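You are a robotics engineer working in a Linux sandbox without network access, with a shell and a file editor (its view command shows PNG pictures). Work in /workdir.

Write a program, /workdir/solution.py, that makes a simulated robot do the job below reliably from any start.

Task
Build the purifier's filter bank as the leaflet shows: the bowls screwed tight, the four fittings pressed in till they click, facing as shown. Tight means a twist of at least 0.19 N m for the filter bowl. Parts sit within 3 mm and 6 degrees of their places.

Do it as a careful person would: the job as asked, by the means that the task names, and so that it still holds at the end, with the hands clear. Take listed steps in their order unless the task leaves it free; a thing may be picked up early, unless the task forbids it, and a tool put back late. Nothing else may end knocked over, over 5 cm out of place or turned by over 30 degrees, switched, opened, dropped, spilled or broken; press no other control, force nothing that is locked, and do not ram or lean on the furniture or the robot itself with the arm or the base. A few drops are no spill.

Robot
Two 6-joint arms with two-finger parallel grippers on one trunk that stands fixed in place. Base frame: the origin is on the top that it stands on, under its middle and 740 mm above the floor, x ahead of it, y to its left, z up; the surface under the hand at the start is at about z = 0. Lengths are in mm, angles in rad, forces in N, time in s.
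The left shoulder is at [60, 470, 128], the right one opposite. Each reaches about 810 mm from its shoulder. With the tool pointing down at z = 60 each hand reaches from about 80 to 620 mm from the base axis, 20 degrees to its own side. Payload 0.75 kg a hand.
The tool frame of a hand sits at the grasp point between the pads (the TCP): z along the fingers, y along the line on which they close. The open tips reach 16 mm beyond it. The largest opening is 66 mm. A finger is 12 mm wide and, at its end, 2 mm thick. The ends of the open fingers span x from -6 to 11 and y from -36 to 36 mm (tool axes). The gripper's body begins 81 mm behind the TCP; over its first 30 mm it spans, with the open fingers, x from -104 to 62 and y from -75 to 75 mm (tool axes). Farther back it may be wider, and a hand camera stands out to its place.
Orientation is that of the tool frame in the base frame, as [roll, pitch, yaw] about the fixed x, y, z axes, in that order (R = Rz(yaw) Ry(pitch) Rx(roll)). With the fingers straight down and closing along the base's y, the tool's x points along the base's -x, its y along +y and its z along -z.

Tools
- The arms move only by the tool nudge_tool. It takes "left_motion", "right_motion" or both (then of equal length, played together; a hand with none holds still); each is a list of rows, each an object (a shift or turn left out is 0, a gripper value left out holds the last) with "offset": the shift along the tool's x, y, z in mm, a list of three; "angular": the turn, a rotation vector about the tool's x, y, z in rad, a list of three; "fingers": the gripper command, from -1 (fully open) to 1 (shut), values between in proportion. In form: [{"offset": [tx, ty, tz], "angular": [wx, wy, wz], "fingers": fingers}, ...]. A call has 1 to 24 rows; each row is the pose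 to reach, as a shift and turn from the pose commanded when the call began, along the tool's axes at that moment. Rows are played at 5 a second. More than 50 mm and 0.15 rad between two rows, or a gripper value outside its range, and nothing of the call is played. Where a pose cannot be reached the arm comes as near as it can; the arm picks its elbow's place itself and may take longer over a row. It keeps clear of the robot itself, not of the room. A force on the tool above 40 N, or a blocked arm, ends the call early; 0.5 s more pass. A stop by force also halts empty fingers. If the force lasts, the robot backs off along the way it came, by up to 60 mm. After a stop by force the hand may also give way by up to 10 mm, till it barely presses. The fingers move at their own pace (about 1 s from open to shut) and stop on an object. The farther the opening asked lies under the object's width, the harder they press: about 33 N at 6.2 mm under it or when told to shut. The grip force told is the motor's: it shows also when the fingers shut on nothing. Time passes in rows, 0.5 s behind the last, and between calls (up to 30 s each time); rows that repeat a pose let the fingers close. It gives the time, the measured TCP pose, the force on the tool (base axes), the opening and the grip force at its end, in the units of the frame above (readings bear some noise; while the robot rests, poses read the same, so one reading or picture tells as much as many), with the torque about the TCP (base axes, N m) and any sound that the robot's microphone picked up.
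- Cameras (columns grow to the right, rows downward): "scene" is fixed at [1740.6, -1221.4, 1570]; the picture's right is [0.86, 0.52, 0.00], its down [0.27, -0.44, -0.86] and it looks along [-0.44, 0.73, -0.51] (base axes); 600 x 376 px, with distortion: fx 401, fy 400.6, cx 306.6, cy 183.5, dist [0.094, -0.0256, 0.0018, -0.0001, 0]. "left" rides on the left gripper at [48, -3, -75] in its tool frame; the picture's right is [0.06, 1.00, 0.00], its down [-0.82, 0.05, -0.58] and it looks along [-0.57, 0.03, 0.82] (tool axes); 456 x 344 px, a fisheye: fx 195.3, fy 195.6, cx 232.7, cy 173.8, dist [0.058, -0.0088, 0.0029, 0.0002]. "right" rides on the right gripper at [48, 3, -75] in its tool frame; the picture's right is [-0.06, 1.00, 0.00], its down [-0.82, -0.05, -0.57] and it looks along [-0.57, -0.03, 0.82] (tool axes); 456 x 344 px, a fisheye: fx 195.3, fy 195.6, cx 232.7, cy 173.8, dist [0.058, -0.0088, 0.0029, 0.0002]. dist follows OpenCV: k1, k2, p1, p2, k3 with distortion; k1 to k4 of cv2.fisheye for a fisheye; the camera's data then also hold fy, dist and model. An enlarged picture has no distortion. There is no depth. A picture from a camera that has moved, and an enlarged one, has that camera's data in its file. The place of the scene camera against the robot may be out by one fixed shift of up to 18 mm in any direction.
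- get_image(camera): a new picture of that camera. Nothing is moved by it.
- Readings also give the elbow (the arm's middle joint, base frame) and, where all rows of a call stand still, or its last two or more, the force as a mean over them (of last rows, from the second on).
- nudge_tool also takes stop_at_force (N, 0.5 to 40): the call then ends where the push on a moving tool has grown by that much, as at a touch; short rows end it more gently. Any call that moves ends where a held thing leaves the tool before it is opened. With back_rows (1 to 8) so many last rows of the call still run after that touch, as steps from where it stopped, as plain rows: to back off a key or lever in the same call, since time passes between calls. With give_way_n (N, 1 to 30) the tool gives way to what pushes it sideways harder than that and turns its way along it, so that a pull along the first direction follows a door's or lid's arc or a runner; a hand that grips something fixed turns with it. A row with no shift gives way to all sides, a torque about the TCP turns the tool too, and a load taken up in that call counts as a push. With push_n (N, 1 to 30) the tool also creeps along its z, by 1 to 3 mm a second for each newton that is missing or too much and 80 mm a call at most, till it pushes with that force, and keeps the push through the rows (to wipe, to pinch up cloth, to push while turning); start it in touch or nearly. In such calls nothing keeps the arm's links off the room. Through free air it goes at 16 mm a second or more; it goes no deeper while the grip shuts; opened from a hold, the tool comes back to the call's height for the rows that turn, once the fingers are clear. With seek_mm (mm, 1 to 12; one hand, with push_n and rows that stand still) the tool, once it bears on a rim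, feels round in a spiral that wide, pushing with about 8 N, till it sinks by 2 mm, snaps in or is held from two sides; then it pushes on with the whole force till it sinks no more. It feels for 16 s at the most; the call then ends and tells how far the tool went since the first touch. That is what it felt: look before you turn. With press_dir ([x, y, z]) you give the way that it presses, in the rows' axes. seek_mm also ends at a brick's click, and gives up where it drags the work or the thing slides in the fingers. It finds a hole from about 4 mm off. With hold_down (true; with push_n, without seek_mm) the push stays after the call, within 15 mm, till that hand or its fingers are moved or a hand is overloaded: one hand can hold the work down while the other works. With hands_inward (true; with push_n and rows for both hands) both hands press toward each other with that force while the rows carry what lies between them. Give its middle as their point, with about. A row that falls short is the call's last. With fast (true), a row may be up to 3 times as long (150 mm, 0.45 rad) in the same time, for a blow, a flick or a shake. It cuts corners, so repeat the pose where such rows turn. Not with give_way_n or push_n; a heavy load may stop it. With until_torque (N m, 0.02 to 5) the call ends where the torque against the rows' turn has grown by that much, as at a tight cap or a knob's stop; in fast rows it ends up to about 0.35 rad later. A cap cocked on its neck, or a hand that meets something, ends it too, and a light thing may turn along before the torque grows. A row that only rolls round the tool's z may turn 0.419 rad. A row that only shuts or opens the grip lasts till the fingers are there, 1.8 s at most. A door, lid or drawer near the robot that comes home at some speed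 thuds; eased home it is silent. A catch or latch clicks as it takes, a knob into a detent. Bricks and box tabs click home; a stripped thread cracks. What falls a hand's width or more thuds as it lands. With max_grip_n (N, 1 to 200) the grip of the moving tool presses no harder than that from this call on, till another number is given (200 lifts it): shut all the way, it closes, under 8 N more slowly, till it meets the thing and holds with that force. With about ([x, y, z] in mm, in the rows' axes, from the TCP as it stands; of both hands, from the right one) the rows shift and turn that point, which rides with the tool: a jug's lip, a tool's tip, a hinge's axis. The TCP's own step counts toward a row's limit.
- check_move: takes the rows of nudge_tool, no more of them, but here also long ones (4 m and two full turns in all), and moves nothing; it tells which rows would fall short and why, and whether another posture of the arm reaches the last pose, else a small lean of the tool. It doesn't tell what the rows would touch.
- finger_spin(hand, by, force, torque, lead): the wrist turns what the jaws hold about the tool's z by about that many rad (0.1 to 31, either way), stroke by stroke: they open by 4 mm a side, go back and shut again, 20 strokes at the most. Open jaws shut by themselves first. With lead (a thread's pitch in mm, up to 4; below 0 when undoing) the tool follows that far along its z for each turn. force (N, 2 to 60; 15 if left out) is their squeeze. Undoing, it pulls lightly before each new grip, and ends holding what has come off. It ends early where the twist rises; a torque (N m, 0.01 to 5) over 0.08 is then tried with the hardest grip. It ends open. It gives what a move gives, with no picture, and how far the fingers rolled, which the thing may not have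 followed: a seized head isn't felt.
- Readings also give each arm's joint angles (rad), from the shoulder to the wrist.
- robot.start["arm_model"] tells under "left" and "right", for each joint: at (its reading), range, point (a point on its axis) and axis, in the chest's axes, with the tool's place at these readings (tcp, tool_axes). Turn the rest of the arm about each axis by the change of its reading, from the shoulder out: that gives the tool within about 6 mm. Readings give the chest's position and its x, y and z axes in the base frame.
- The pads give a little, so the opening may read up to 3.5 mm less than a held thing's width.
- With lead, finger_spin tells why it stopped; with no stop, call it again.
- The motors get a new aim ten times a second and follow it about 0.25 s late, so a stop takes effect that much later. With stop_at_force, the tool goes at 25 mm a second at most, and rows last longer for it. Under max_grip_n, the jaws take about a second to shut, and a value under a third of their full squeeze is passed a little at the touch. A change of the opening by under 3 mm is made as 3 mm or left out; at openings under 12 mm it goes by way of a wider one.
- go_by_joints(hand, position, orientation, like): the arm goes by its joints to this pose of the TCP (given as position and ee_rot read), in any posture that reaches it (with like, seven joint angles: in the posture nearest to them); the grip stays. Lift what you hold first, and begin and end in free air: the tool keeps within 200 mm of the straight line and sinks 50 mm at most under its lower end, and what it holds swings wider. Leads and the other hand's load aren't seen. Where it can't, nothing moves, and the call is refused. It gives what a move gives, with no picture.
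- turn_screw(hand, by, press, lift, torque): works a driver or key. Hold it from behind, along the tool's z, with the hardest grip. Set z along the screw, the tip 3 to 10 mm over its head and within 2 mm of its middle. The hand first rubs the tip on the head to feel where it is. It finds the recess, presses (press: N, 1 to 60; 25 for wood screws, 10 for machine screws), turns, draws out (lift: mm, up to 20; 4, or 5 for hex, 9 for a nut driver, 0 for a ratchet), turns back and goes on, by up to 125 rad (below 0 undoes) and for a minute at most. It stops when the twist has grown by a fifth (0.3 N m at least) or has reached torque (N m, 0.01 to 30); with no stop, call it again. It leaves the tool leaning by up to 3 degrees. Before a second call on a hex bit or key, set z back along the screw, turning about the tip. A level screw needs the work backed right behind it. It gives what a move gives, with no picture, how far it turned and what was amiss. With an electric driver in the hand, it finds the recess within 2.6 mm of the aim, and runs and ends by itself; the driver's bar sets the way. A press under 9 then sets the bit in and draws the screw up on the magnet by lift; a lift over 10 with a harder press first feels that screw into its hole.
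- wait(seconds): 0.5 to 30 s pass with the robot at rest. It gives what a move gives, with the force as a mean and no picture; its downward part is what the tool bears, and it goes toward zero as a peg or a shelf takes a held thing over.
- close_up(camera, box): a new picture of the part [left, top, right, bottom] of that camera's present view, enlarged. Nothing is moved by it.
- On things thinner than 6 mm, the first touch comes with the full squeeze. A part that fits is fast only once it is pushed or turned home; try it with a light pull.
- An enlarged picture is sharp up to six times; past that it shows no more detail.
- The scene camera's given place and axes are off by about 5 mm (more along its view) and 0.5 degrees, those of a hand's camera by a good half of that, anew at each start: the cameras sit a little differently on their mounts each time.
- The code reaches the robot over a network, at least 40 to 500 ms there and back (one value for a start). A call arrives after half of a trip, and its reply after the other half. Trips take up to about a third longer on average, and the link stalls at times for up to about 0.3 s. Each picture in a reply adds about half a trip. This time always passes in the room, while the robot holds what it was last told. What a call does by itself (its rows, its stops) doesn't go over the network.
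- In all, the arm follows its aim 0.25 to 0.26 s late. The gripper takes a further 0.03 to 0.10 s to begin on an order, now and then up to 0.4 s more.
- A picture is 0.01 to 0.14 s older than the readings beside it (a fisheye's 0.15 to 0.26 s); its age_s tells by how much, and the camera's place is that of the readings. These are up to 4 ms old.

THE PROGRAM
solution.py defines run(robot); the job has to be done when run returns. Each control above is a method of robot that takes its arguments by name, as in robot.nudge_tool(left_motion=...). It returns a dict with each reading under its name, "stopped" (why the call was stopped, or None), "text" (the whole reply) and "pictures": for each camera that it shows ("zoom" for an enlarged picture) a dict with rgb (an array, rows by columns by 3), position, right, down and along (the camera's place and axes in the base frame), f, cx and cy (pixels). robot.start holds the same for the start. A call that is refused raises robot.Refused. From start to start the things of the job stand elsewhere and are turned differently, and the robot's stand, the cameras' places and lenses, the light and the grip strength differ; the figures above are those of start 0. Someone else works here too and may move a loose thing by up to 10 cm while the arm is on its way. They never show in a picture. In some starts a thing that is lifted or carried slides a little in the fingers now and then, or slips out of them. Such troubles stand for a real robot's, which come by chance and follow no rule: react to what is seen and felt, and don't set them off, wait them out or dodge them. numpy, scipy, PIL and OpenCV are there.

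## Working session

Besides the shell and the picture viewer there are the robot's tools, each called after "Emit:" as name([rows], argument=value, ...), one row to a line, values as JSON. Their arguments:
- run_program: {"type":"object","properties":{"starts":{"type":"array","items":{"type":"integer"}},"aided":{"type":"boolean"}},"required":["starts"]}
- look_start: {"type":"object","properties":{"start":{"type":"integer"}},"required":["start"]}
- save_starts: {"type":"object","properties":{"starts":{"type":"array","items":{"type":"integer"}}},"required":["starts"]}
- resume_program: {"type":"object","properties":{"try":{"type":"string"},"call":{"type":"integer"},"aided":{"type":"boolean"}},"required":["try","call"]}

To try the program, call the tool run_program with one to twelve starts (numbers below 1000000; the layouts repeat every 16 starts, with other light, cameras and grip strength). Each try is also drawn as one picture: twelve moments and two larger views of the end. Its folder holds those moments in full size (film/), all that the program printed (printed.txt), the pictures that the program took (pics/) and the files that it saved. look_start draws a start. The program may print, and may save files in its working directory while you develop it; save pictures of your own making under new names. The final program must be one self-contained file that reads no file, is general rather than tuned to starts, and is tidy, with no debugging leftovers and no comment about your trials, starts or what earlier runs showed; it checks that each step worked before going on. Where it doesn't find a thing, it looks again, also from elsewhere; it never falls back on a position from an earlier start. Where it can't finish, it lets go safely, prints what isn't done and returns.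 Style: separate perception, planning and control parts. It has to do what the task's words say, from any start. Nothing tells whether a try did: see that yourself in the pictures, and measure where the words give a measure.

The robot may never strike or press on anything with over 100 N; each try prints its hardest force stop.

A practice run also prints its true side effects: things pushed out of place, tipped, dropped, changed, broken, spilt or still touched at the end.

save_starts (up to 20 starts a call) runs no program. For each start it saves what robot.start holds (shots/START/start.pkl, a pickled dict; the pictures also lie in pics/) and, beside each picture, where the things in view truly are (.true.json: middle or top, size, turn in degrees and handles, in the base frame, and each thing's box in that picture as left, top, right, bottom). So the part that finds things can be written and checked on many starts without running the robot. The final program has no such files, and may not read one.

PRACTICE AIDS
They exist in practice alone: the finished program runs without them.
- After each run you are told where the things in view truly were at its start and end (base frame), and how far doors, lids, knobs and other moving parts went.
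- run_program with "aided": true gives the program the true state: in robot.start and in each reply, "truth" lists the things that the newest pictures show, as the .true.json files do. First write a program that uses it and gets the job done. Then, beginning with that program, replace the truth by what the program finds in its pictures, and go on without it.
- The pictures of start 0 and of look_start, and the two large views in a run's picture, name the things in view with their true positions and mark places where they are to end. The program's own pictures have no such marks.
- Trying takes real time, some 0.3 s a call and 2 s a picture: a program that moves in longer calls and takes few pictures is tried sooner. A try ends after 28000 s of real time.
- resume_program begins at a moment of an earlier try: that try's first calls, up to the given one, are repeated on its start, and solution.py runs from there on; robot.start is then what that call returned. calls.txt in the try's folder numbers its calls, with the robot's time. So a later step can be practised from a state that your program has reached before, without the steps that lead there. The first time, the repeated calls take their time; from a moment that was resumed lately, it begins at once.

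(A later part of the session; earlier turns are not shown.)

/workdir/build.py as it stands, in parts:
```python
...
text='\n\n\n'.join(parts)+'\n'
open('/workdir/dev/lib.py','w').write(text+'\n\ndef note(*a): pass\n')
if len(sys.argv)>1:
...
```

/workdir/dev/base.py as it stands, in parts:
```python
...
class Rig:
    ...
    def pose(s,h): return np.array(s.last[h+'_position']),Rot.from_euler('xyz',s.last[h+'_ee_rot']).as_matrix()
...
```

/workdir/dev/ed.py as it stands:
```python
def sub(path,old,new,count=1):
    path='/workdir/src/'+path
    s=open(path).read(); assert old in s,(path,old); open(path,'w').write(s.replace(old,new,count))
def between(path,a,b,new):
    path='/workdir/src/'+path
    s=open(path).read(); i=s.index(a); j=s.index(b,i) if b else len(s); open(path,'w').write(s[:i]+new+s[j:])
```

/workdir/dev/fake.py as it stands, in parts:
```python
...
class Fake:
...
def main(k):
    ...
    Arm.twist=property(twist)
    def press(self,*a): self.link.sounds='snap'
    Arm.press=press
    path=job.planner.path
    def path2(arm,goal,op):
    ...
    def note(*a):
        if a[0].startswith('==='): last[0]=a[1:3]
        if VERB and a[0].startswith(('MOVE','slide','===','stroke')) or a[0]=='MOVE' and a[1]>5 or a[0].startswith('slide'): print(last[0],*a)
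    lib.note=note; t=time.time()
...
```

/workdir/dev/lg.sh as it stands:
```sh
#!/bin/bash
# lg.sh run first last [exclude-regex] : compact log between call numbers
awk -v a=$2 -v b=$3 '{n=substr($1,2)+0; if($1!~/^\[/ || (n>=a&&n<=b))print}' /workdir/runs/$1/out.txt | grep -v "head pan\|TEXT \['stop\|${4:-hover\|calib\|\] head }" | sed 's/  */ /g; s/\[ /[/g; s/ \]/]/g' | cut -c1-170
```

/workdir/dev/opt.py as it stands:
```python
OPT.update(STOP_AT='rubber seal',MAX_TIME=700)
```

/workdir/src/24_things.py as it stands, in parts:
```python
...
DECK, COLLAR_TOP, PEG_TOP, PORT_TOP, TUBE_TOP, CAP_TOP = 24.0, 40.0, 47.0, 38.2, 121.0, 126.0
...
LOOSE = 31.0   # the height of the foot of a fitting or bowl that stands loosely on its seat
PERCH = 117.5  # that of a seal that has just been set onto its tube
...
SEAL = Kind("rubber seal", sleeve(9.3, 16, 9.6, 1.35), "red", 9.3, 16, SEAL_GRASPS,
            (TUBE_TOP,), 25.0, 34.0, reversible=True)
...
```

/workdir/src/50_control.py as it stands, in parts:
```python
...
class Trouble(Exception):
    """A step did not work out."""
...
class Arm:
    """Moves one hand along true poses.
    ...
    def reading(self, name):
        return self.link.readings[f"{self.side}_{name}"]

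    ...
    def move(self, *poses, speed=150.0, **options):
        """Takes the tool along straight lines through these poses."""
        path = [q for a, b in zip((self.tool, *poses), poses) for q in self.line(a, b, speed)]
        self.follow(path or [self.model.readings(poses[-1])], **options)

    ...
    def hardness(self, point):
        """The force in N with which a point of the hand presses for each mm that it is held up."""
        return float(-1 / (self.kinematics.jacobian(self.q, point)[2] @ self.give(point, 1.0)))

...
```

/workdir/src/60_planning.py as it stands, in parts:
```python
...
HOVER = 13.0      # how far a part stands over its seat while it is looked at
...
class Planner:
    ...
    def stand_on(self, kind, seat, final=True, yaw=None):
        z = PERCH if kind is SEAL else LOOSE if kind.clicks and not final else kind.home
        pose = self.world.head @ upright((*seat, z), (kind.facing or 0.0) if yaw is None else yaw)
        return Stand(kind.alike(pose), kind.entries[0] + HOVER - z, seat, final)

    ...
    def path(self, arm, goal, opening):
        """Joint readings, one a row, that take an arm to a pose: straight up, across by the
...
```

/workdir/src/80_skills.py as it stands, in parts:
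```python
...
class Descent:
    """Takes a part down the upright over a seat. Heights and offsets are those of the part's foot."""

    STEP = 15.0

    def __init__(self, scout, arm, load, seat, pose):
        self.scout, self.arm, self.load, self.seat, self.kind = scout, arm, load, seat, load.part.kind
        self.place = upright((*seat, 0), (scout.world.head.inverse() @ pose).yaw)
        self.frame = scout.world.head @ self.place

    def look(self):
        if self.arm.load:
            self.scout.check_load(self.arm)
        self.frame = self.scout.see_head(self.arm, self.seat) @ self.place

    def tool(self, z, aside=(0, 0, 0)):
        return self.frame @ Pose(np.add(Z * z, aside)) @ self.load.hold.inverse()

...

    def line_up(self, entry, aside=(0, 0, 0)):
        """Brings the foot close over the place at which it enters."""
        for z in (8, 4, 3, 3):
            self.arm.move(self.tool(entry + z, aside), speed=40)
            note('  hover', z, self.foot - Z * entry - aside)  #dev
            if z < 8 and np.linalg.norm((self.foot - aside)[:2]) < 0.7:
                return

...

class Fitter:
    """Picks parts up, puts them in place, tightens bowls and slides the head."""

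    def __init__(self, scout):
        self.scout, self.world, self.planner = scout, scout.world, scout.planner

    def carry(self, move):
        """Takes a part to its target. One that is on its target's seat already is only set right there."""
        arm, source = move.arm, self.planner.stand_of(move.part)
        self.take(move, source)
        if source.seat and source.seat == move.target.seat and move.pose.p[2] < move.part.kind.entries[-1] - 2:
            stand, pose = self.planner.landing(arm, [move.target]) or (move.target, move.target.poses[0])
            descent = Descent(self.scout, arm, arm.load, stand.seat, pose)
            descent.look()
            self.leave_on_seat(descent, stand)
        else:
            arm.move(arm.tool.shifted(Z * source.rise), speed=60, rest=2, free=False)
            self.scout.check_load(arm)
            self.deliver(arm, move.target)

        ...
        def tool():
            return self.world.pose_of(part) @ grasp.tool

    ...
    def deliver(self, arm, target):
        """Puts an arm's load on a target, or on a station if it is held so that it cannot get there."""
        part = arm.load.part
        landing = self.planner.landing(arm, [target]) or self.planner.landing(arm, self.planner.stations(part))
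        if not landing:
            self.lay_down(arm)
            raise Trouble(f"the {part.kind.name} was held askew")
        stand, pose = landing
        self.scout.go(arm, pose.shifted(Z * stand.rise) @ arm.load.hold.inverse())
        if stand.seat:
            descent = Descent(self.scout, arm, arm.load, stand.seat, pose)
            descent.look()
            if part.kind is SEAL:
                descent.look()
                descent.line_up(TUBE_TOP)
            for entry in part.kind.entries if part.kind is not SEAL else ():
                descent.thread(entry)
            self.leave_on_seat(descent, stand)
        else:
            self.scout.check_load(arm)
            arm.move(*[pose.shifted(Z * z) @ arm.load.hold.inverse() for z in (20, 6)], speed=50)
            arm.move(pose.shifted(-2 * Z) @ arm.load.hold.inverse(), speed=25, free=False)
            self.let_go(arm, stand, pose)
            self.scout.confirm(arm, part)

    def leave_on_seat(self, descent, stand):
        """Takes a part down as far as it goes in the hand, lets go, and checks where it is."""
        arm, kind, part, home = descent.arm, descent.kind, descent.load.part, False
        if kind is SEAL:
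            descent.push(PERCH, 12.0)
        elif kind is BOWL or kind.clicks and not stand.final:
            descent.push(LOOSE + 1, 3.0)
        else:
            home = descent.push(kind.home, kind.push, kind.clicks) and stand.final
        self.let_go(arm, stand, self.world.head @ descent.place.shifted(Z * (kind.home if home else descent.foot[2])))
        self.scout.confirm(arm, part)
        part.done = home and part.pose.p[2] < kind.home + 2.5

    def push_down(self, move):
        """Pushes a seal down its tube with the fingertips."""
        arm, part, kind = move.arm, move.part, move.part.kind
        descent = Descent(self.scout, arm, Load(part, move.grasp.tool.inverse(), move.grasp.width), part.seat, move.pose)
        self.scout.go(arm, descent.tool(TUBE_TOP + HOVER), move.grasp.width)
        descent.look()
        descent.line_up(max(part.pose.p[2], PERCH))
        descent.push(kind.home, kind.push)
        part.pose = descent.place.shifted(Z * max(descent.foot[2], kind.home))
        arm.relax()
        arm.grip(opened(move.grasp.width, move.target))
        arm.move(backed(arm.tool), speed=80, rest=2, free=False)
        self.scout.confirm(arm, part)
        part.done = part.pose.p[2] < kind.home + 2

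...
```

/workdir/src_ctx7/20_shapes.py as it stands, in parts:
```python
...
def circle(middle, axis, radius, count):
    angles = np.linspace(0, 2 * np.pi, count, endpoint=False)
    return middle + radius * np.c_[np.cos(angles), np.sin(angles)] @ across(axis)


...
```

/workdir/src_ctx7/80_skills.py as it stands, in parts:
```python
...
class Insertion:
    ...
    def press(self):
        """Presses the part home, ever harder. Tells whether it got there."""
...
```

```bash
cd /workdir; cat > /tmp/e2.py <<'EOF'
import sys; sys.path.insert(0,'/workdir/dev')
from ed import *
between('80_skills.py','    def line_up(','class Fitter:','''    def line_up(self, entry):
        """Brings the foot close over the place at which it enters."""
        self.arm.move(self.tool(entry + HOVER - 3), speed=60, rest=2)
        self.look()
        for z in (7, 4, 3, 3):
            self.arm.move(self.tool(entry + z), speed=40)
            note('  hover', z, self.foot - Z * entry)  #dev
            if z < 7 and np.linalg.norm(self.foot[:2]) < 0.7:
                return

    def thread(self, entry):
        """Lowers the part till its foot has passed a height. Where it is held up, it feels round."""
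        for attempt in range(5):
            self.line_up(entry)
            self.arm.move(self.tool(entry - 7), speed=25, free=False)
            for radius in (1.2, 2.2, 3.2, None):
                note('  TRY', self.kind.name, attempt, radius, self.foot - Z * entry, 'F', self.arm.reading('wrist_force'))  #dev
                if self.foot[2] < entry - 2.8:
                    return
                if radius:
                    ring = [*circle(np.zeros(3), Z, radius, 8), np.zeros(3)]
                    self.arm.press([self.tool(entry - 4, aside) for aside in ring], self.point, 2.0)
            self.arm.move(self.tool(entry + HOVER, self.foot * [1, 1, 0]), speed=50, free=False)
        raise Trouble(f"the {self.kind.name} does not go onto its seat")

    def lower(self, z):
        self.arm.move(self.tool(z), speed=50, free=False)
        note('  low', z, self.foot, 'F', self.arm.reading('wrist_force'))  #dev

    def push(self, goal, most):
        """Takes the foot down to a height, pressing the harder the more it lags, till it clicks or
        stands up to a firm press. Tells whether it got there."""
        arm, force, enough, aside = self.arm, 0.0, self.FIRM, np.zeros(3)
        arm.link.sounds = ""
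        while self.foot[2] > goal - 8:
            start = self.foot[2]
            end = max(start - self.STEP, min(goal, start) - 2)
            with suppress(Stopped):
                arm.press([self.tool(z, aside) for z in np.linspace(start, end, 4)[1:]], self.point, force)
            foot = self.foot
            note('  push', round(force, 1), foot, 'lag', round(foot[2] - end, 1), 'aside', aside[:2], 'F', arm.reading('wrist_force'), arm.link.sounds)  #dev
            if self.kind.clicks and arm.link.sounds:
                return True
            stuck, there = start - foot[2] < 1.2, foot[2] < goal + 2 and not self.kind.clicks
            if stuck and force >= (min(enough, most) if there else most):
                return there
            enough = enough if stuck else force + self.FIRM
            more = arm.hardness(self.point) * (foot[2] - end)
            force = np.clip(force + max(more, self.FIRM if stuck else -self.FIRM), 0, most)
            aside = np.clip(aside - 0.5 * foot * [1, 1, 0], -4, 4)
        return False


''')
sub('80_skills.py','    STEP = 15.0\n','    STEP = 15.0\n    FIRM = 6.0    # how much more force than made a part slide shows that it goes no farther\n')
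sub('80_skills.py','''                descent.look()
                descent.line_up(TUBE_TOP)''','''                descent.line_up(TUBE_TOP)''')
sub('80_skills.py','descent.push(LOOSE + 1, 3.0)','descent.lower(LOOSE - 1)')
sub('80_skills.py','kind.push, kind.clicks) and','kind.push) and')
sub('80_skills.py','''        descent.look()
        descent.line_up(max(part.pose.p[2], PERCH))''','''        descent.line_up(max(part.pose.p[2], PERCH) + 2)''')
sub('80_skills.py','descent.tool(TUBE_TOP + HOVER), move.grasp.width','descent.tool(TUBE_TOP + HOVER), move.grasp.width')
EOF
python3 /tmp/e2.py
python3 - <<'EOF'
s=open('/workdir/dev/fake.py').read()
s=s.replace("""    def press(self,*a): self.link.sounds='snap'
    Arm.press=press
""","""    def push(self,goal,most): self.lower(goal); return True
    Descent.push=push
    down=job.fitter.push_down
""")
s=s.replace("('MOVE','slide','===','stroke')","('MOVE','slide','===','stroke','PUSH')").replace("or a[0]=='MOVE' and a[1]>5","or a[0] in('MOVE','PUSH') and a[1]>5")
open('/workdir/dev/fake.py','w').write(s)
EOF
echo "OPT.update(RESUME='015_start5/state_238.pkl',MAX_TIME=1500)" > dev/opt.py
cat build.py; python3 build.py dev dev/opt.py; export OMP_NUM_THREADS=1 OPENBLAS_NUM_THREADS=1; (python3 dev/fake.py 5v 0 1 2 3 6 > /tmp/f1.txt 2>&1 &  python3 dev/fake.py 7 9 11 13 14 15 > /tmp/f2.txt 2>&1; wait); grep -v "=== STEP" /tmp/f1.txt | cut -c1-130; cut -c1-130 /tmp/f2.txt
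```

```text
"""build.py [dev]: joins src/*.py into solution.py; with 'dev' the #dev lines stay and the recorder is appended."""
import sys,glob
parts=[open(f).read().strip('\n') for f in sorted(glob.glob('/workdir/src/*.py'))]
text='\n\n\n'.join(parts)+'\n'
open('/workdir/dev/lib.py','w').write(text+'\n\ndef note(*a): pass\n')
if len(sys.argv)>1:
    text+='\n\n'+open('/workdir/dev/recorder.py').read()
    for extra in sys.argv[2:]: text+='\n\n'+open(extra).read()
    text+='\n\nrun=recorded(run)\n'
else: text=''.join(l for l in text.splitlines(True) if '#dev' not in l)
open('/workdir/solution.py','w').write(text)
compile(text,'solution.py','exec')
('blue inlet elbow', -123.0) slide from [462.1 -27.6   0. ] 10.6 to [425.  -27.6   0. ] 0.0
('blue inlet elbow', -123.0) MOVE 9.9 left [614. 368.   6.] -> (46.1, -41.0) hd/lean [-87, 45]
('blue inlet elbow', -123.0) MOVE 2.1 right [471. -69.  30.] -> (46.1, -123.0) hd/lean [30, 15]
('pressure gauge', -41.0) MOVE 4.1 left [610. 314.   6.] -> (46.1, -41.0) hd/lean [-94, 55]
('core tube', -82.0) MOVE 1.7 left [438. 218.   4.] -> (-17.0, -82.0) hd/lean [40, 45]
('core tube', 0.0) MOVE 0.5 left [444. 298.   4.] -> (-17.0, 0.0) hd/lean [-20, 25]
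('core tube', 82.0) MOVE 0.0 left [451. 378.   4.] -> (-17.0, 82.0) hd/lean [-10, 15]
('rubber seal', -82.0) MOVE 8.3 left [517. 212.   4.] -> (-17.0, -82.0) hd/lean [10, 40]
('rubber seal', -82.0) PUSH 0.0 right hd/lean [50, 22]
('rubber seal', 0.0) MOVE 6.6 left [524. 291.   4.] -> (-17.0, 0.0) hd/lean [0, 25]
('rubber seal', 0.0) PUSH 0.8 right hd/lean [0, 28]
('rubber seal', 82.0) MOVE 6.0 left [530. 371.   4.] -> (-17.0, 82.0) hd/lean [-10, 15]
('rubber seal', 82.0) PUSH 0.0 left hd/lean [-50, 22]
('mineral cartridge', 82.0) MOVE 2.4 right [ 524. -336.    4.] -> (-17.0, 82.0) hd/lean [120, 35]
('carbon cartridge', 0.0) MOVE 1.7 right [ 523. -415.    4.] -> (-17.0, 0.0) hd/lean [-120, 25]
('sediment cartridge', -82.0) MOVE 0.1 right [ 525. -256.    4.] -> (-17.0, -82.0) hd/lean [20, 15]
('end cap', 82.0) MOVE 5.6 right [ 603. -256.    4.] -> (-17.0, 82.0) hd/lean [50, 33]
('end cap', 0.0) MOVE 5.1 right [ 603. -336.    4.] -> (-17.0, 0.0) hd/lean [10, 25]
('end cap', -82.0) MOVE 5.0 right [ 601. -416.    4.] -> (-17.0, -82.0) hd/lean [10, 15]
('filter bowl', 82.0) MOVE 1.8 right [ 438. -253.    4.] -> (-17.0, 82.0) hd/lean [-20, 45]
('filter bowl', 82.0) stroke left 30 150
('filter bowl', 0.0) MOVE 0.7 right [ 437. -334.    4.] -> (-17.0, 0.0) hd/lean [20, 25]
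('filter bowl', 0.0) stroke right 30 130
('filter bowl', -82.0) MOVE 0.2 right [ 454. -432.    4.] -> (-17.0, -82.0) hd/lean [10, 15]
('filter bowl', -82.0) stroke right 0 250
('blue inlet elbow', -123.0) MOVE 1.9 right [ 471. -151.   30.] -> (46.1, -123.0) hd/lean [90, 25]
('yellow outlet elbow', 123.0) MOVE 4.0 left [605. 249.   6.] -> (46.1, 123.0) hd/lean [-91, 45]
('pressure gauge', -41.0) MOVE 3.6 right [471. -69.  30.] -> (46.1, -41.0) hd/lean [100, 25]
('red stopper', 41.0) MOVE 8.2 left [600. 197.   6.] -> (46.1, 41.0) hd/lean [-90, 55]
('red stopper', 41.0) slide from [425.  -27.6   0. ] 0.0 to [462.1 -27.6   0. ] 10.6
The filter bank is built.
5 sim 1284 calls 637 pics 225 cpu 46
('blue inlet elbow', -123.0) MOVE 9.0 left [524. 362.   6.] -> (46.1, -41.0) hd/lean [-84, 55]
('rubber seal', -82.0) MOVE 8.7 left [446. 194.   4.] -> (-17.0, -82.0) hd/lean [-100, 40]
('rubber seal', 0.0) MOVE 6.9 left [444. 273.   4.] -> (-17.0, 0.0) hd/lean [-70, 33]
('rubber seal', 82.0) MOVE 6.0 left [440. 354.   4.] -> (-17.0, 82.0) hd/lean [-20, 15]
('end cap', 82.0) MOVE 5.6 right [ 555. -248.    4.] -> (-17.0, 82.0) hd/lean [60, 33]
('red stopper', 41.0) MOVE 8.0 left [531. 190.   6.] -> (46.1, 41.0) hd/lean [-110, 55]
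The filter bank is built.
0 sim 1219 calls 615 pics 219 cpu 46
('blue inlet elbow', -123.0) slide from [508.8  21.6   0. ] 3.7 to [405.   21.6   0. ] 0.0
('rubber seal', -82.0) MOVE 6.7 left [485. 246.   4.] -> (-17.0, -82.0) hd/lean [10, 33]
('rubber seal', 0.0) MOVE 6.0 left [488. 326.   4.] -> (-17.0, 0.0) hd/lean [-20, 15]
('rubber seal', 82.0) MOVE 6.0 left [490. 405.   4.] -> (-17.0, 82.0) hd/lean [-10, 15]
('mineral cartridge', 82.0) MOVE 6.7 right [ 516. -289.    4.] -> (-17.0, 82.0) hd/lean [90, 45]
('end cap', 82.0) MOVE 6.1 right [ 595. -211.    4.] -> (-17.0, 82.0) hd/lean [60, 40]
('end cap', 0.0) MOVE 5.1 right [ 594. -291.    4.] -> (-17.0, 0.0) hd/lean [20, 25]
('filter bowl', -82.0) MOVE 5.3 right [ 503. -532.   28.] -> (-17.0, -82.0) hd/lean [-106, 40]
('red stopper', 41.0) MOVE 6.9 left [569. 236.   6.] -> (46.1, 41.0) hd/lean [-60, 40]
('red stopper', 41.0) slide from [405.   21.6   0. ] 0.0 to [508.8  21.6   0. ] 3.7
The filter bank is built.
1 sim 1237 calls 617 pics 217 cpu 52
('blue inlet elbow', -123.0) slide from [521.3  23.7   0. ] -0.8 to [410.   23.7   0. ] 0.0
('rubber seal', -82.0) MOVE 6.8 left [487. 259.   4.] -> (-17.0, -82.0) hd/lean [10, 33]
('rubber seal', 0.0) MOVE 6.1 left [497. 338.   4.] -> (-17.0, 0.0) hd/lean [-20, 15]
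('rubber seal', 82.0) MOVE 6.0 left [507. 418.   4.] -> (-17.0, 82.0) hd/lean [-10, 15]
('mineral cartridge', 82.0) MOVE 7.8 right [ 520. -284.    4.] -> (-17.0, 82.0) hd/lean [110, 45]
('end cap', 82.0) MOVE 6.3 right [ 598. -204.    4.] -> (-17.0, 82.0) hd/lean [60, 40]
('end cap', 0.0) MOVE 5.1 right [ 598. -284.    4.] -> (-17.0, 0.0) hd/lean [20, 25]
('red stopper', 41.0) MOVE 7.0 left [570. 241.   6.] -> (46.1, 41.0) hd/lean [-60, 40]
('red stopper', 41.0) slide from [410.   23.7   0. ] 0.0 to [521.3  23.7   0. ] -0.8
The filter bank is built.
2 sim 1237 calls 614 pics 219 cpu 46
('blue inlet elbow', -123.0) slide from [454.9 -38.3   0. ] -1.8 to [420.  -38.3   0. ] 0.0
('blue inlet elbow', -123.0) MOVE 9.6 left [577. 348.   6.] -> (46.1, -41.0) hd/lean [-84, 45]
('rubber seal', -82.0) MOVE 9.0 left [492. 185.   4.] -> (-17.0, -82.0) hd/lean [10, 40]
('rubber seal', 0.0) MOVE 6.7 left [492. 265.   4.] -> (-17.0, 0.0) hd/lean [10, 33]
('rubber seal', 82.0) MOVE 6.0 left [493. 344.   4.] -> (-17.0, 82.0) hd/lean [-20, 15]
('end cap', 82.0) MOVE 5.5 right [ 592. -262.    4.] -> (-17.0, 82.0) hd/lean [50, 33]
('red stopper', 41.0) MOVE 8.2 left [576. 177.   6.] -> (46.1, 41.0) hd/lean [-90, 55]
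('red stopper', 41.0) slide from [420.  -38.3   0. ] 0.0 to [454.9 -38.3   0. ] -1.8
The filter bank is built.
3 sim 1260 calls 631 pics 225 cpu 44
('blue inlet elbow', -123.0) slide from [483.1  14.8   0. ] -6.0 to [410.   14.8   0. ] 0.0
   path right 12 clear -1.1 145.4 -1.1 ('blue inlet elbow', -123.0)
('blue inlet elbow', -123.0) MOVE 11.0 left [608. 409.   6.] -> (46.1, -41.0) hd/lean [-92, 35]
('rubber seal', -82.0) MOVE 6.9 left [504. 257.   4.] -> (-17.0, -82.0) hd/lean [10, 33]
('rubber seal', 0.0) MOVE 6.3 left [514. 336.   4.] -> (-17.0, 0.0) hd/lean [10, 25]
('rubber seal', 82.0) MOVE 6.0 left [524. 415.   4.] -> (-17.0, 82.0) hd/lean [-10, 15]
('end cap', 82.0) MOVE 6.1 right [ 582. -220.    4.] -> (-17.0, 82.0) hd/lean [60, 40]
('end cap', 0.0) MOVE 5.1 right [ 584. -300.    4.] -> (-17.0, 0.0) hd/lean [20, 25]
('red stopper', 41.0) MOVE 7.2 left [587. 238.   6.] -> (46.1, 41.0) hd/lean [10, 40]
('red stopper', 41.0) slide from [410.   14.8   0. ] 0.0 to [483.1  14.8   0. ] -6.0
The filter bank is built.
6 sim 1268 calls 634 pics 225 cpu 48
('blue inlet elbow', -123.0) slide from [493.8   8.9   0. ] 4.5 to [405.    8.9   0. ] 0.0
('blue inlet elbow', -123.0) MOVE 9.7 left [595. 416.   6.] -> (46.1, -41.0) hd/lean [-84, 35]
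('rubber seal', -82.0) MOVE 6.9 left [516. 249.   4.] -> (-17.0, -82.0) hd/lean [10, 33]
('rubber seal', 0.0) MOVE 6.3 left [513. 330.   4.] -> (-17.0, 0.0) hd/lean [10, 25]
('rubber seal', 82.0) MOVE 6.0 left [511. 409.   4.] -> (-17.0, 82.0) hd/lean [-10, 15]
('end cap', 82.0) MOVE 6.0 right [ 591. -210.    4.] -> (-17.0, 82.0) hd/lean [60, 40]
('end cap', 0.0) MOVE 5.1 right [ 590. -290.    4.] -> (-17.0, 0.0) hd/lean [20, 25]
('red stopper', 41.0) MOVE 7.0 left [600. 245.   6.] -> (46.1, 41.0) hd/lean [10, 40]
('red stopper', 41.0) slide from [405.    8.9   0. ] 0.0 to [493.8   8.9   0. ] 4.5
The filter bank is built.
7 sim 1271 calls 623 pics 223 cpu 51
('blue inlet elbow', -123.0) slide from [537.8  25.5   0. ] 4.7 to [420.   25.5   0. ] 0.0
('blue inlet elbow', -123.0) MOVE 10.3 left [610. 431.   6.] -> (46.1, 41.0) hd/lean [-78, 15]
('rubber seal', -82.0) MOVE 6.7 left [536. 262.   4.] -> (-17.0, -82.0) hd/lean [10, 33]
('rubber seal', 0.0) MOVE 6.2 left [526. 422.   4.] -> (-17.0, 0.0) hd/lean [-10, 15]
('rubber seal', 82.0) MOVE 6.0 left [531. 342.   4.] -> (-17.0, 82.0) hd/lean [-20, 15]
('mineral cartridge', 82.0) MOVE 7.4 right [ 530. -279.    4.] -> (-17.0, 82.0) hd/lean [90, 45]
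('end cap', 82.0) MOVE 6.6 right [ 607. -198.    4.] -> (-17.0, 82.0) hd/lean [60, 40]
('end cap', 0.0) MOVE 5.3 right [ 608. -279.    4.] -> (-17.0, 0.0) hd/lean [20, 25]
   path right 53 clear 16.5 16.5 24.2 ('filter bowl', -82.0)
   path right 47 clear 17.2 52.3 17.2 ('filter bowl', -82.0)
('red stopper', 41.0) MOVE 7.3 left [620. 259.   6.] -> (46.1, 41.0) hd/lean [10, 40]
('red stopper', 41.0) slide from [420.   25.5   0. ] 0.0 to [537.8  25.5   0. ] 4.7
The filter bank is built.
9 sim 1302 calls 643 pics 229 cpu 54
('blue inlet elbow', -123.0) slide from [452.9  14.8   0. ] -2.7 to [405.   14.8   0. ] 0.0
('blue inlet elbow', -123.0) MOVE 5.5 left [545. 406.   6.] -> (46.1, -123.0) hd/lean [-90, 55]
('rubber seal', -82.0) MOVE 6.9 left [446. 249.   4.] -> (-17.0, -82.0) hd/lean [-70, 33]
('rubber seal', 0.0) MOVE 6.2 left [453. 330.   4.] -> (-17.0, 0.0) hd/lean [-20, 15]
('rubber seal', 82.0) MOVE 6.0 left [461. 409.   4.] -> (-17.0, 82.0) hd/lean [-10, 15]
('end cap', 82.0) MOVE 6.1 right [ 547. -212.    4.] -> (-17.0, 82.0) hd/lean [70, 40]
('end cap', 0.0) MOVE 5.2 right [ 546. -292.    4.] -> (-17.0, 0.0) hd/lean [40, 25]
   path right 50 clear 21.5 21.5 24.2 ('filter bowl', -82.0)
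   path right 48 clear 17.2 52.3 17.2 ('filter bowl', -82.0)
('red stopper', 41.0) MOVE 7.1 left [530. 234.   6.] -> (46.1, 41.0) hd/lean [-70, 40]
('red stopper', 41.0) slide from [405.   14.8   0. ] 0.0 to [452.9  14.8   0. ] -2.7
The filter bank is built.
11 sim 1246 calls 618 pics 219 cpu 52
('blue inlet elbow', -123.0) slide from [520.8  27.    0. ] -8.8 to [435.  27.   0.] 0.0
('blue inlet elbow', -123.0) MOVE 6.0 left [618. 418.   6.] -> (46.1, -123.0) hd/lean [-84, 55]
('rubber seal', -82.0) MOVE 6.9 left [522. 260.   4.] -> (-17.0, -82.0) hd/lean [-60, 33]
('rubber seal', 0.0) MOVE 6.2 left [528. 339.   4.] -> (-17.0, 0.0) hd/lean [-40, 25]
('rubber seal', 82.0) MOVE 6.0 left [534. 420.   4.] -> (-17.0, 82.0) hd/lean [-10, 15]
('mineral cartridge', 82.0) MOVE 9.4 right [ 535. -278.    4.] -> (-17.0, 82.0) hd/lean [110, 45]
('end cap', 82.0) MOVE 7.3 right [ 612. -197.    4.] -> (-17.0, 82.0) hd/lean [60, 40]
('end cap', 0.0) MOVE 5.5 right [ 613. -277.    4.] -> (-17.0, 0.0) hd/lean [40, 33]
('filter bowl', 82.0) MOVE 6.8 right [ 448. -280.    4.] -> (-17.0, 82.0) hd/lean [130, 45]
   path right 50 clear 17.6 17.6 24.2 ('filter bowl', -82.0)
('red stopper', 41.0) MOVE 7.9 left [606. 246.   6.] -> (46.1, 41.0) hd/lean [-90, 55]
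('red stopper', 41.0) slide from [435.  27.   0.] 0.0 to [520.8  27.    0. ] -8.8
The filter bank is built.
13 sim 1248 calls 623 pics 221 cpu 43
('blue inlet elbow', -123.0) MOVE 8.5 left [530. 366.   6.] -> (46.1, -41.0) hd/lean [-93, 45]
('rubber seal', -82.0) MOVE 7.9 left [441. 203.   4.] -> (-17.0, -82.0) hd/lean [-100, 40]
('rubber seal', 0.0) MOVE 6.5 left [444. 283.   4.] -> (-17.0, 0.0) hd/lean [-60, 25]
('rubber seal', 82.0) MOVE 6.0 left [446. 363.   4.] -> (-17.0, 82.0) hd/lean [-20, 15]
('end cap', 82.0) MOVE 5.7 right [ 547. -261.    4.] -> (-17.0, 82.0) hd/lean [60, 33]
('red stopper', 41.0) MOVE 7.9 left [525. 194.   6.] -> (46.1, 41.0) hd/lean [-110, 55]
The filter bank is built.
14 sim 1224 calls 613 pics 219 cpu 45
('blue inlet elbow', -123.0) slide from [446.9  24.7   0. ] 3.0 to [405.   24.7   0. ] 0.0
('rubber seal', -82.0) MOVE 6.6 left [527. 262.   4.] -> (-17.0, -82.0) hd/lean [10, 33]
('rubber seal', 0.0) MOVE 6.0 left [518. 422.   4.] -> (-17.0, 0.0) hd/lean [-10, 15]
('rubber seal', 0.0) MOVE 6.0 left [522. 342.   4.] -> (-17.0, 0.0) hd/lean [-20, 15]
('rubber seal', 82.0) MOVE 6.0 left [517.  85.   0.] -> (-17.0, 82.0) hd/lean [-40, 25]
('mineral cartridge', 82.0) MOVE 6.9 right [ 516. -308.    4.] -> (-17.0, 82.0) hd/lean [90, 45]
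('end cap', 82.0) MOVE 6.3 right [ 592. -226.    4.] -> (-17.0, 82.0) hd/lean [60, 40]
('end cap', 0.0) MOVE 5.1 right [ 594. -306.    4.] -> (-17.0, 0.0) hd/lean [20, 25]
('red stopper', 41.0) MOVE 6.7 left [611. 259.   6.] -> (46.1, 41.0) hd/lean [10, 40]
('red stopper', 41.0) slide from [405.   24.7   0. ] 0.0 to [446.9  24.7   0. ] 3.0
The filter bank is built.
15 sim 1263 calls 630 pics 224 cpu 46
```

```bash
cd /workdir; cat > /tmp/e3.py <<'EOF'
import sys; sys.path.insert(0,'/workdir/dev')
from ed import *
sub('60_planning.py','z = PERCH if kind is SEAL','z = TUBE_TOP + 5 if kind is SEAL')
EOF
python3 /tmp/e3.py; python3 build.py dev dev/opt.py; cat dev/opt.py; grep -n "TUBE_TOP + 5" src/60_planning.py
```

```text
OPT.update(RESUME='015_start5/state_238.pkl',MAX_TIME=1500)
143:        z = TUBE_TOP + 5 if kind is SEAL else LOOSE if kind.clicks and not final else kind.home
```

Emit:
resume_program(try="015_start5", call=238, aided=true)

```text
start 5: the program ran to its end; ended at 1005 s after 466 calls; force stops 29, the hardest at 54 N; side effects: none; picture: runs/016_start5/film.png
truly, at the start (base frame, mm): filter head middle [461.0, -27.0, 24.0], turned 101.0 degrees; core tube middle [435.0, 218.0, 52.0], turned 86.0 degrees; rubber seal middle [515.0, 212.0, 9.0], turned 86.0 degrees; sediment cartridge middle [522.0, -255.0, 44.0], turned 90.0 degrees; end cap middle [600.0, -415.0, 11.0], turned 90.0 degrees; core tube middle [441.0, 298.0, 52.0], turned 86.0 degrees; rubber seal middle [521.0, 292.0, 9.0], turned 86.0 degrees; carbon cartridge middle [522.0, -415.0, 44.0], turned 90.0 degrees; end cap middle [600.0, -335.0, 11.0], turned 90.0 degrees; core tube middle [447.0, 378.0, 52.0], turned 86.0 degrees; rubber seal middle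 [527.0, 372.0, 9.0], turned 86.0 degrees; mineral cartridge middle [522.0, -335.0, 44.0], turned 90.0 degrees; end cap middle [600.0, -255.0, 11.0], turned 90.0 degrees; filter bowl middle [452.0, -431.0, 60.0], turned -104.0 degrees; filter bowl middle [435.0, -335.0, 60.0], turned 90.0 degrees; filter bowl middle [435.0, -255.0, 60.0], turned 90.0 degrees
truly, at the end (base frame, mm): filter head middle [425.0, -34.0, 24.0], turned 90.0 degrees; core tube middle [408.0, -116.0, 73.0], turned -4.0 degrees; rubber seal middle [408.0, -116.0, 30.0], turned 26.0 degrees; sediment cartridge middle [406.0, -116.0, 74.0], turned 116.0 degrees; end cap middle [409.0, -35.0, 120.0], turned 130.0 degrees; core tube middle [408.0, -35.0, 73.0], turned 26.0 degrees; carbon cartridge middle [409.0, -35.0, 74.0], turned 129.0 degrees; end cap middle [407.0, 48.0, 120.0], turned 169.0 degrees; core tube middle [407.0, 48.0, 73.0], turned 44.0 degrees; rubber seal middle [408.0, 47.0, 30.0], turned 74.0 degrees; mineral cartridge middle [408.0, 48.0, 74.0], turned 29.0 degrees; end cap middle [523.0, -334.0, 11.0], turned 170.0 degrees; filter bowl middle [452.0, -431.0, 60.0], turned -104.0 degrees; filter bowl middle [435.0, -335.0, 60.0], turned 90.0 degrees; filter bowl middle [435.0, -255.0, 60.0], turned 90.0 degrees; inlet elbow middle [472.0, -165.0, 46.0], turned 91.0 degrees
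Giving up: there is no way to get the end cap to its seat.
Not done: end cap (socket 1), filter bowl (socket 3), filter bowl (socket 2), filter bowl (socket 1), blue inlet elbow (port 1), yellow outlet elbow (port 4), pressure gauge (port 2), red stopper (port 3).
```

```bash
cd /workdir; dev/lg.sh 016_start5 0 130 | head -150
```

```text
[1 361s] === STEP blue inlet elbow -123.0 False
[1 361s] === STEP pressure gauge -41.0 False
[1 361s] === STEP core tube -82.0 True
[1 361s] === STEP core tube 0.0 True
[1 361s] === STEP core tube 82.0 True
[1 361s] === STEP rubber seal -82.0 True
[1 361s] MOVE 3.3 left [517. 211. 4.] -> (-17.0, -82.0) hd/lean [10, 40]
[3 368s] loose rubber seal 0 180 0.91 [-1.4 1.4 0.2 0.2 -0.3 -0.] match 0.69
[5 370s] loose rubber seal 1 209 0.83 [-0.1 -0. -0.2 0.1 -0.4 -0.] match 0.67
[7 373s] at grasp [0.1 -0.5 -0.8]
[8 375s] gripped 6.3 32.8 [0.6 -0.8 -0.3]
[10 376s] load rubber seal 2 127 0.84 [-0.9 0.1 -0.1 0.1 -0.8 -0.1] match 0.47
[12 381s] load rubber seal 3 127 0.91 [0.1 0. -0. 0.1 -0. -0.1] match 0.48
[15 383s] load rubber seal 5 127 0.9 [-0. 0. 0.1 0. -0.1 -0.] match 0.49
[19 387s] push 0.0 [0.7 -0.1 120.1] lag 4.6 aside [0. 0.] F [4.9, -7.9, 3.1] 
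[20 389s] push 1.3 [0.6 -0.2 119.4] lag 3.9 aside [-0.4 0.] F [0.9, -2.6, 6.6] 
[21 390s] push 7.3 [0.2 -0.9 118.9] lag 3.4 aside [-0.6 0.1] F [3.3, -6.2, 18.2] 
[26 395s] seated rubber seal 8 182 0.95 [-0.5 0. 118.5] [-0.6 1.3] yaw -60.0 match 0.68
[26 395s] PUSH 0.0 right hd/lean [40, 22]
[35 412s] push 0.0 [2.1 0.4 115.5] lag 7.4 aside [0. 0.] F [-0.2, -0.7, 7.9] 
[36 413s] push 3.5 [3.9 0.4 113.3] lag 12.8 aside [-1.1 -0.2] F [1.3, 0.2, 19.5] 
[37 414s] push 9.5 [2.1 -0.2 112.9] lag 14.6 aside [-3. -0.4] F [1.4, 1.1, 31.5] 
[38 416s] STOPPED nudge_tool stopped in row 4 (right hand): the force on the tool passed its limit at 41 N (the readings are from after the stop); the commanded pose is n
[38 416s] push 16.4 [-0.5 -0.2 113.] lag 15.1 aside [-4. -0.3] F [-1.1, -0.2, 1.7] 
[39 417s] STOPPED nudge_tool stopped in row 4 (right hand): the force on the tool passed its limit at 47 N (the readings are from after the stop); the commanded pose is n
[39 417s] push 23.5 [-2.6 -0.8 112.9] lag 14.9 aside [-3.7 -0.2] F [-1.2, -1.1, 1.0] 
[40 419s] STOPPED nudge_tool stopped in row 4 (right hand): the force on the tool passed its limit at 48 N (the readings are from after the stop); the commanded pose is n
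[40 419s] push 30.7 [-3.3 -0.9 113.3] lag 15.4 aside [-2.4 0.2] F [-2.0, -1.2, 0.2] 
[41 420s] STOPPED nudge_tool stopped in row 4 (right hand): the force on the tool passed its limit at 47 N (the readings are from after the stop); the commanded pose is n
[41 420s] push 34.0 [-4. -0.9 113.3] lag 15.0 aside [-0.8 0.7] F [-1.7, -0.7, 0.0] 
[46 424s] seated rubber seal 11 186 0.4 [0. -0. 114.6] [-0.6 -0.3] yaw 40.0 match 0.5
[46 424s] PUSH 0.0 right hd/lean [40, 22]
[53 433s] push 0.0 [1.6 -0.1 113.7] lag 5.7 aside [0. 0.] F [1.9, 1.4, 8.4] 
[54 435s] push 2.7 [2.4 0. 108.4] lag 9.7 aside [-0.8 0.] F [0.9, 0.9, 15.6] 
[55 436s] push 7.3 [2.7 0. 106.3] lag 12.9 aside [-2. 0.] F [1.7, 2.4, 25.6] 
[56 438s] push 13.4 [0.7 -0.1 103.4] lag 12.1 aside [-3.3 -0.] F [3.4, 3.1, 33.3] 
[57 439s] push 19.1 [-2. 0.2 99.] lag 10.6 aside [-3.7 0.] F [3.3, 4.0, 33.1] 
[58 441s] STOPPED nudge_tool stopped in row 4 (right hand): the force on the tool passed its limit at 40 N (the readings are from after the stop); the commanded pose is n
[58 441s] push 24.2 [-3.8 -0.1 97.3] lag 13.3 aside [-2.7 -0.1] F [-0.6, -0.7, 0.4] 
[59 442s] STOPPED nudge_tool stopped in row 5 (right hand): the force on the tool passed its limit at 44 N (the readings are from after the stop); the commanded pose is n
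[59 442s] push 30.7 [-3.7 -0.2 96.6] lag 14.3 aside [-0.7 -0.] F [-1.0, -0.9, 1.7] 
[60 444s] STOPPED nudge_tool stopped in row 5 (right hand): the force on the tool passed its limit at 45 N (the readings are from after the stop); the commanded pose is n
[60 444s] push 34.0 [-4. -0.2 96.4] lag 14.8 aside [1.1 0.1] F [-0.2, -1.8, 0.8] 
[65 448s] seated rubber seal 14 131 0.47 [-0. -0. 96.5] [-0.5 -0.3] yaw 40.0 match 0.3
[65 448s] PUSH 0.0 right hd/lean [40, 22]
[72 457s] push 0.0 [1. 0.4 110.3] lag 0.9 aside [0. 0.] F [0.2, 0.8, 2.1] 
[73 458s] push 0.4 [0.2 -0.5 96.2] lag 0.9 aside [-0.5 -0.2] F [0.0, -0.8, 3.3] 
[74 460s] push 0.9 [3.8 0.1 92.7] lag 11.4 aside [-0.6 0.] F [-0.1, -0.6, 13.3] 
[75 461s] push 6.3 [0.7 -0.1 86.7] lag 9.0 aside [-2.5 -0.] F [-0.5, -1.3, 19.1] 
[76 463s] push 10.6 [0.1 -0.2 84.] lag 12.3 aside [-2.8 0.] F [0.7, -0.9, 25.2] 
[77 464s] push 16.5 [-0.7 -0.1 80.6] lag 11.6 aside [-2.9 0.1] F [1.8, 0.7, 30.4] 
[78 466s] push 22.1 [-2. -0.3 78.9] lag 13.3 aside [-2.5 0.2] F [0.8, 0.3, 35.9] 
[79 467s] STOPPED nudge_tool stopped in row 4 (right hand): the force on the tool passed its limit at 41 N (the readings are from after the stop); the commanded pose is n
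[79 467s] push 28.6 [-2.9 -0.1 77.8] lag 14.0 aside [-1.6 0.3] F [-0.9, -0.5, 2.2] 
[80 468s] STOPPED nudge_tool stopped in row 4 (right hand): the force on the tool passed its limit at 42 N (the readings are from after the stop); the commanded pose is n
[80 468s] push 34.0 [-3.8 -0.5 77.5] lag 14.7 aside [-0.1 0.4] F [-1.2, -0.7, 3.2] 
[85 473s] seated rubber seal 17 138 0.49 [-0.1 -0.1 78.2] [-0.3 -0.3] yaw 40.0 match 0.27
[85 473s] PUSH 0.0 right hd/lean [40, 22]
[92 482s] push 0.0 [-0.7 -0.7 110.2] lag 1.2 aside [0. 0.] F [0.7, 0.3, 2.0] 
[93 483s] push 0.6 [-0.4 -0.1 94.] lag -1.1 aside [0.3 0.3] F [-0.3, -1.0, 2.2] 
[94 484s] push 0.0 [0.8 0.5 79.9] lag 0.9 aside [0.5 0.4] F [0.2, 0.6, 3.2] 
[95 486s] push 0.5 [4.5 0.4 75.2] lag 10.3 aside [0.1 0.2] F [-1.4, 0.5, 12.8] 
[96 487s] push 5.4 [0.6 0.2 66.4] lag 6.2 aside [-2.1 -0.1] F [1.7, 2.3, 15.7] 
[97 489s] push 8.4 [0.5 0.2 61.4] lag 10.0 aside [-2.4 -0.2] F [-0.2, 1.3, 21.2] 
[98 490s] push 13.3 [0.6 0.2 59.4] lag 13.0 aside [-2.6 -0.3] F [0.8, 0.8, 26.9] 
[99 492s] push 19.6 [0. 0.4 57.9] lag 13.5 aside [-3. -0.4] F [3.1, 2.8, 34.7] 
[100 493s] STOPPED nudge_tool stopped in row 4 (right hand): the force on the tool passed its limit at 43 N (the readings are from after the stop); the commanded pose is 
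[100 493s] push 26.2 [-1. 0.2 57.4] lag 14.5 aside [-3. -0.6] F [-1.1, -1.2, 0.2] 
[101 495s] STOPPED nudge_tool stopped in row 4 (right hand): the force on the tool passed its limit at 50 N (the readings are from after the stop); the commanded pose is 
[101 495s] push 33.3 [-1.6 0. 56.4] lag 14.0 aside [-2.5 -0.7] F [0.6, 0.1, 3.8] 
[102 496s] STOPPED nudge_tool stopped in row 4 (right hand): the force on the tool passed its limit at 47 N (the readings are from after the stop); the commanded pose is 
[102 496s] push 34.0 [-2.4 -0.1 56.5] lag 15.1 aside [-1.7 -0.7] F [-2.0, 0.6, 1.8] 
[107 500s] seated rubber seal 20 133 0.5 [0.2 -0.2 57.2] [-0.4 -0.3] yaw 40.0 match 0.27
[107 500s] PUSH 0.0 right hd/lean [40, 22]
[116 511s] push 0.0 [1.6 0.2 108.9] lag 1.2 aside [0. 0.] F [1.1, 1.1, 1.8] 
[117 513s] push 0.6 [-0.1 0.1 93.6] lag -0.3 aside [-0.8 -0.1] F [1.3, 0.0, 1.4] 
[118 514s] push 0.4 [-0.1 0.3 78.9] lag 0.3 aside [-0.8 -0.2] F [-0.3, -0.5, 2.3] 
[119 516s] push 0.6 [-0.4 0.3 63.6] lag -0.3 aside [-0.7 -0.3] F [0.3, 2.1, 0.8] 
[120 517s] push 0.4 [2.5 0.6 56.1] lag 7.5 aside [-0.5 -0.5] F [-2.2, -1.7, 10.9] 
[121 519s] push 4.1 [1.9 0.3 47.3] lag 6.2 aside [-1.8 -0.8] F [-0.1, 1.4, 11.9] 
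[122 520s] push 7.1 [0.8 -0. 41.7] lag 9.4 aside [-2.7 -1.] F [-1.3, -1.1, 20.9] 
[123 522s] push 11.8 [0.3 0.1 39.] lag 12.3 aside [-3.1 -1.] F [-1.0, 2.1, 26.9] 
[124 523s] push 17.9 [0.4 0.2 36.3] lag 12.3 aside [-3.3 -1.] F [-0.5, 1.6, 33.3] 
[125 525s] STOPPED nudge_tool stopped in row 4 (right hand): the force on the tool passed its limit at 41 N (the readings are from after the stop); the commanded pose is 
[125 525s] push 24.0 [0.2 0.3 36.1] lag 13.1 aside [-3.5 -1.1] F [-0.9, 0.2, 1.6] 
[126 526s] STOPPED nudge_tool stopped in row 4 (right hand): the force on the tool passed its limit at 51 N (the readings are from after the stop); the commanded pose is 
[126 526s] push 30.5 [-0.9 0. 35.9] lag 12.9 aside [-3.6 -1.3] F [-0.8, -0.1, 2.2] 
[127 528s] STOPPED nudge_tool stopped in row 4 (right hand): the force on the tool passed its limit at 54 N (the readings are from after the stop); the commanded pose is 
[127 528s] push 34.0 [-1.5 -0.2 35.1] lag 12.1 aside [-3.1 -1.3] F [-0.3, -0.1, 2.9] 
```

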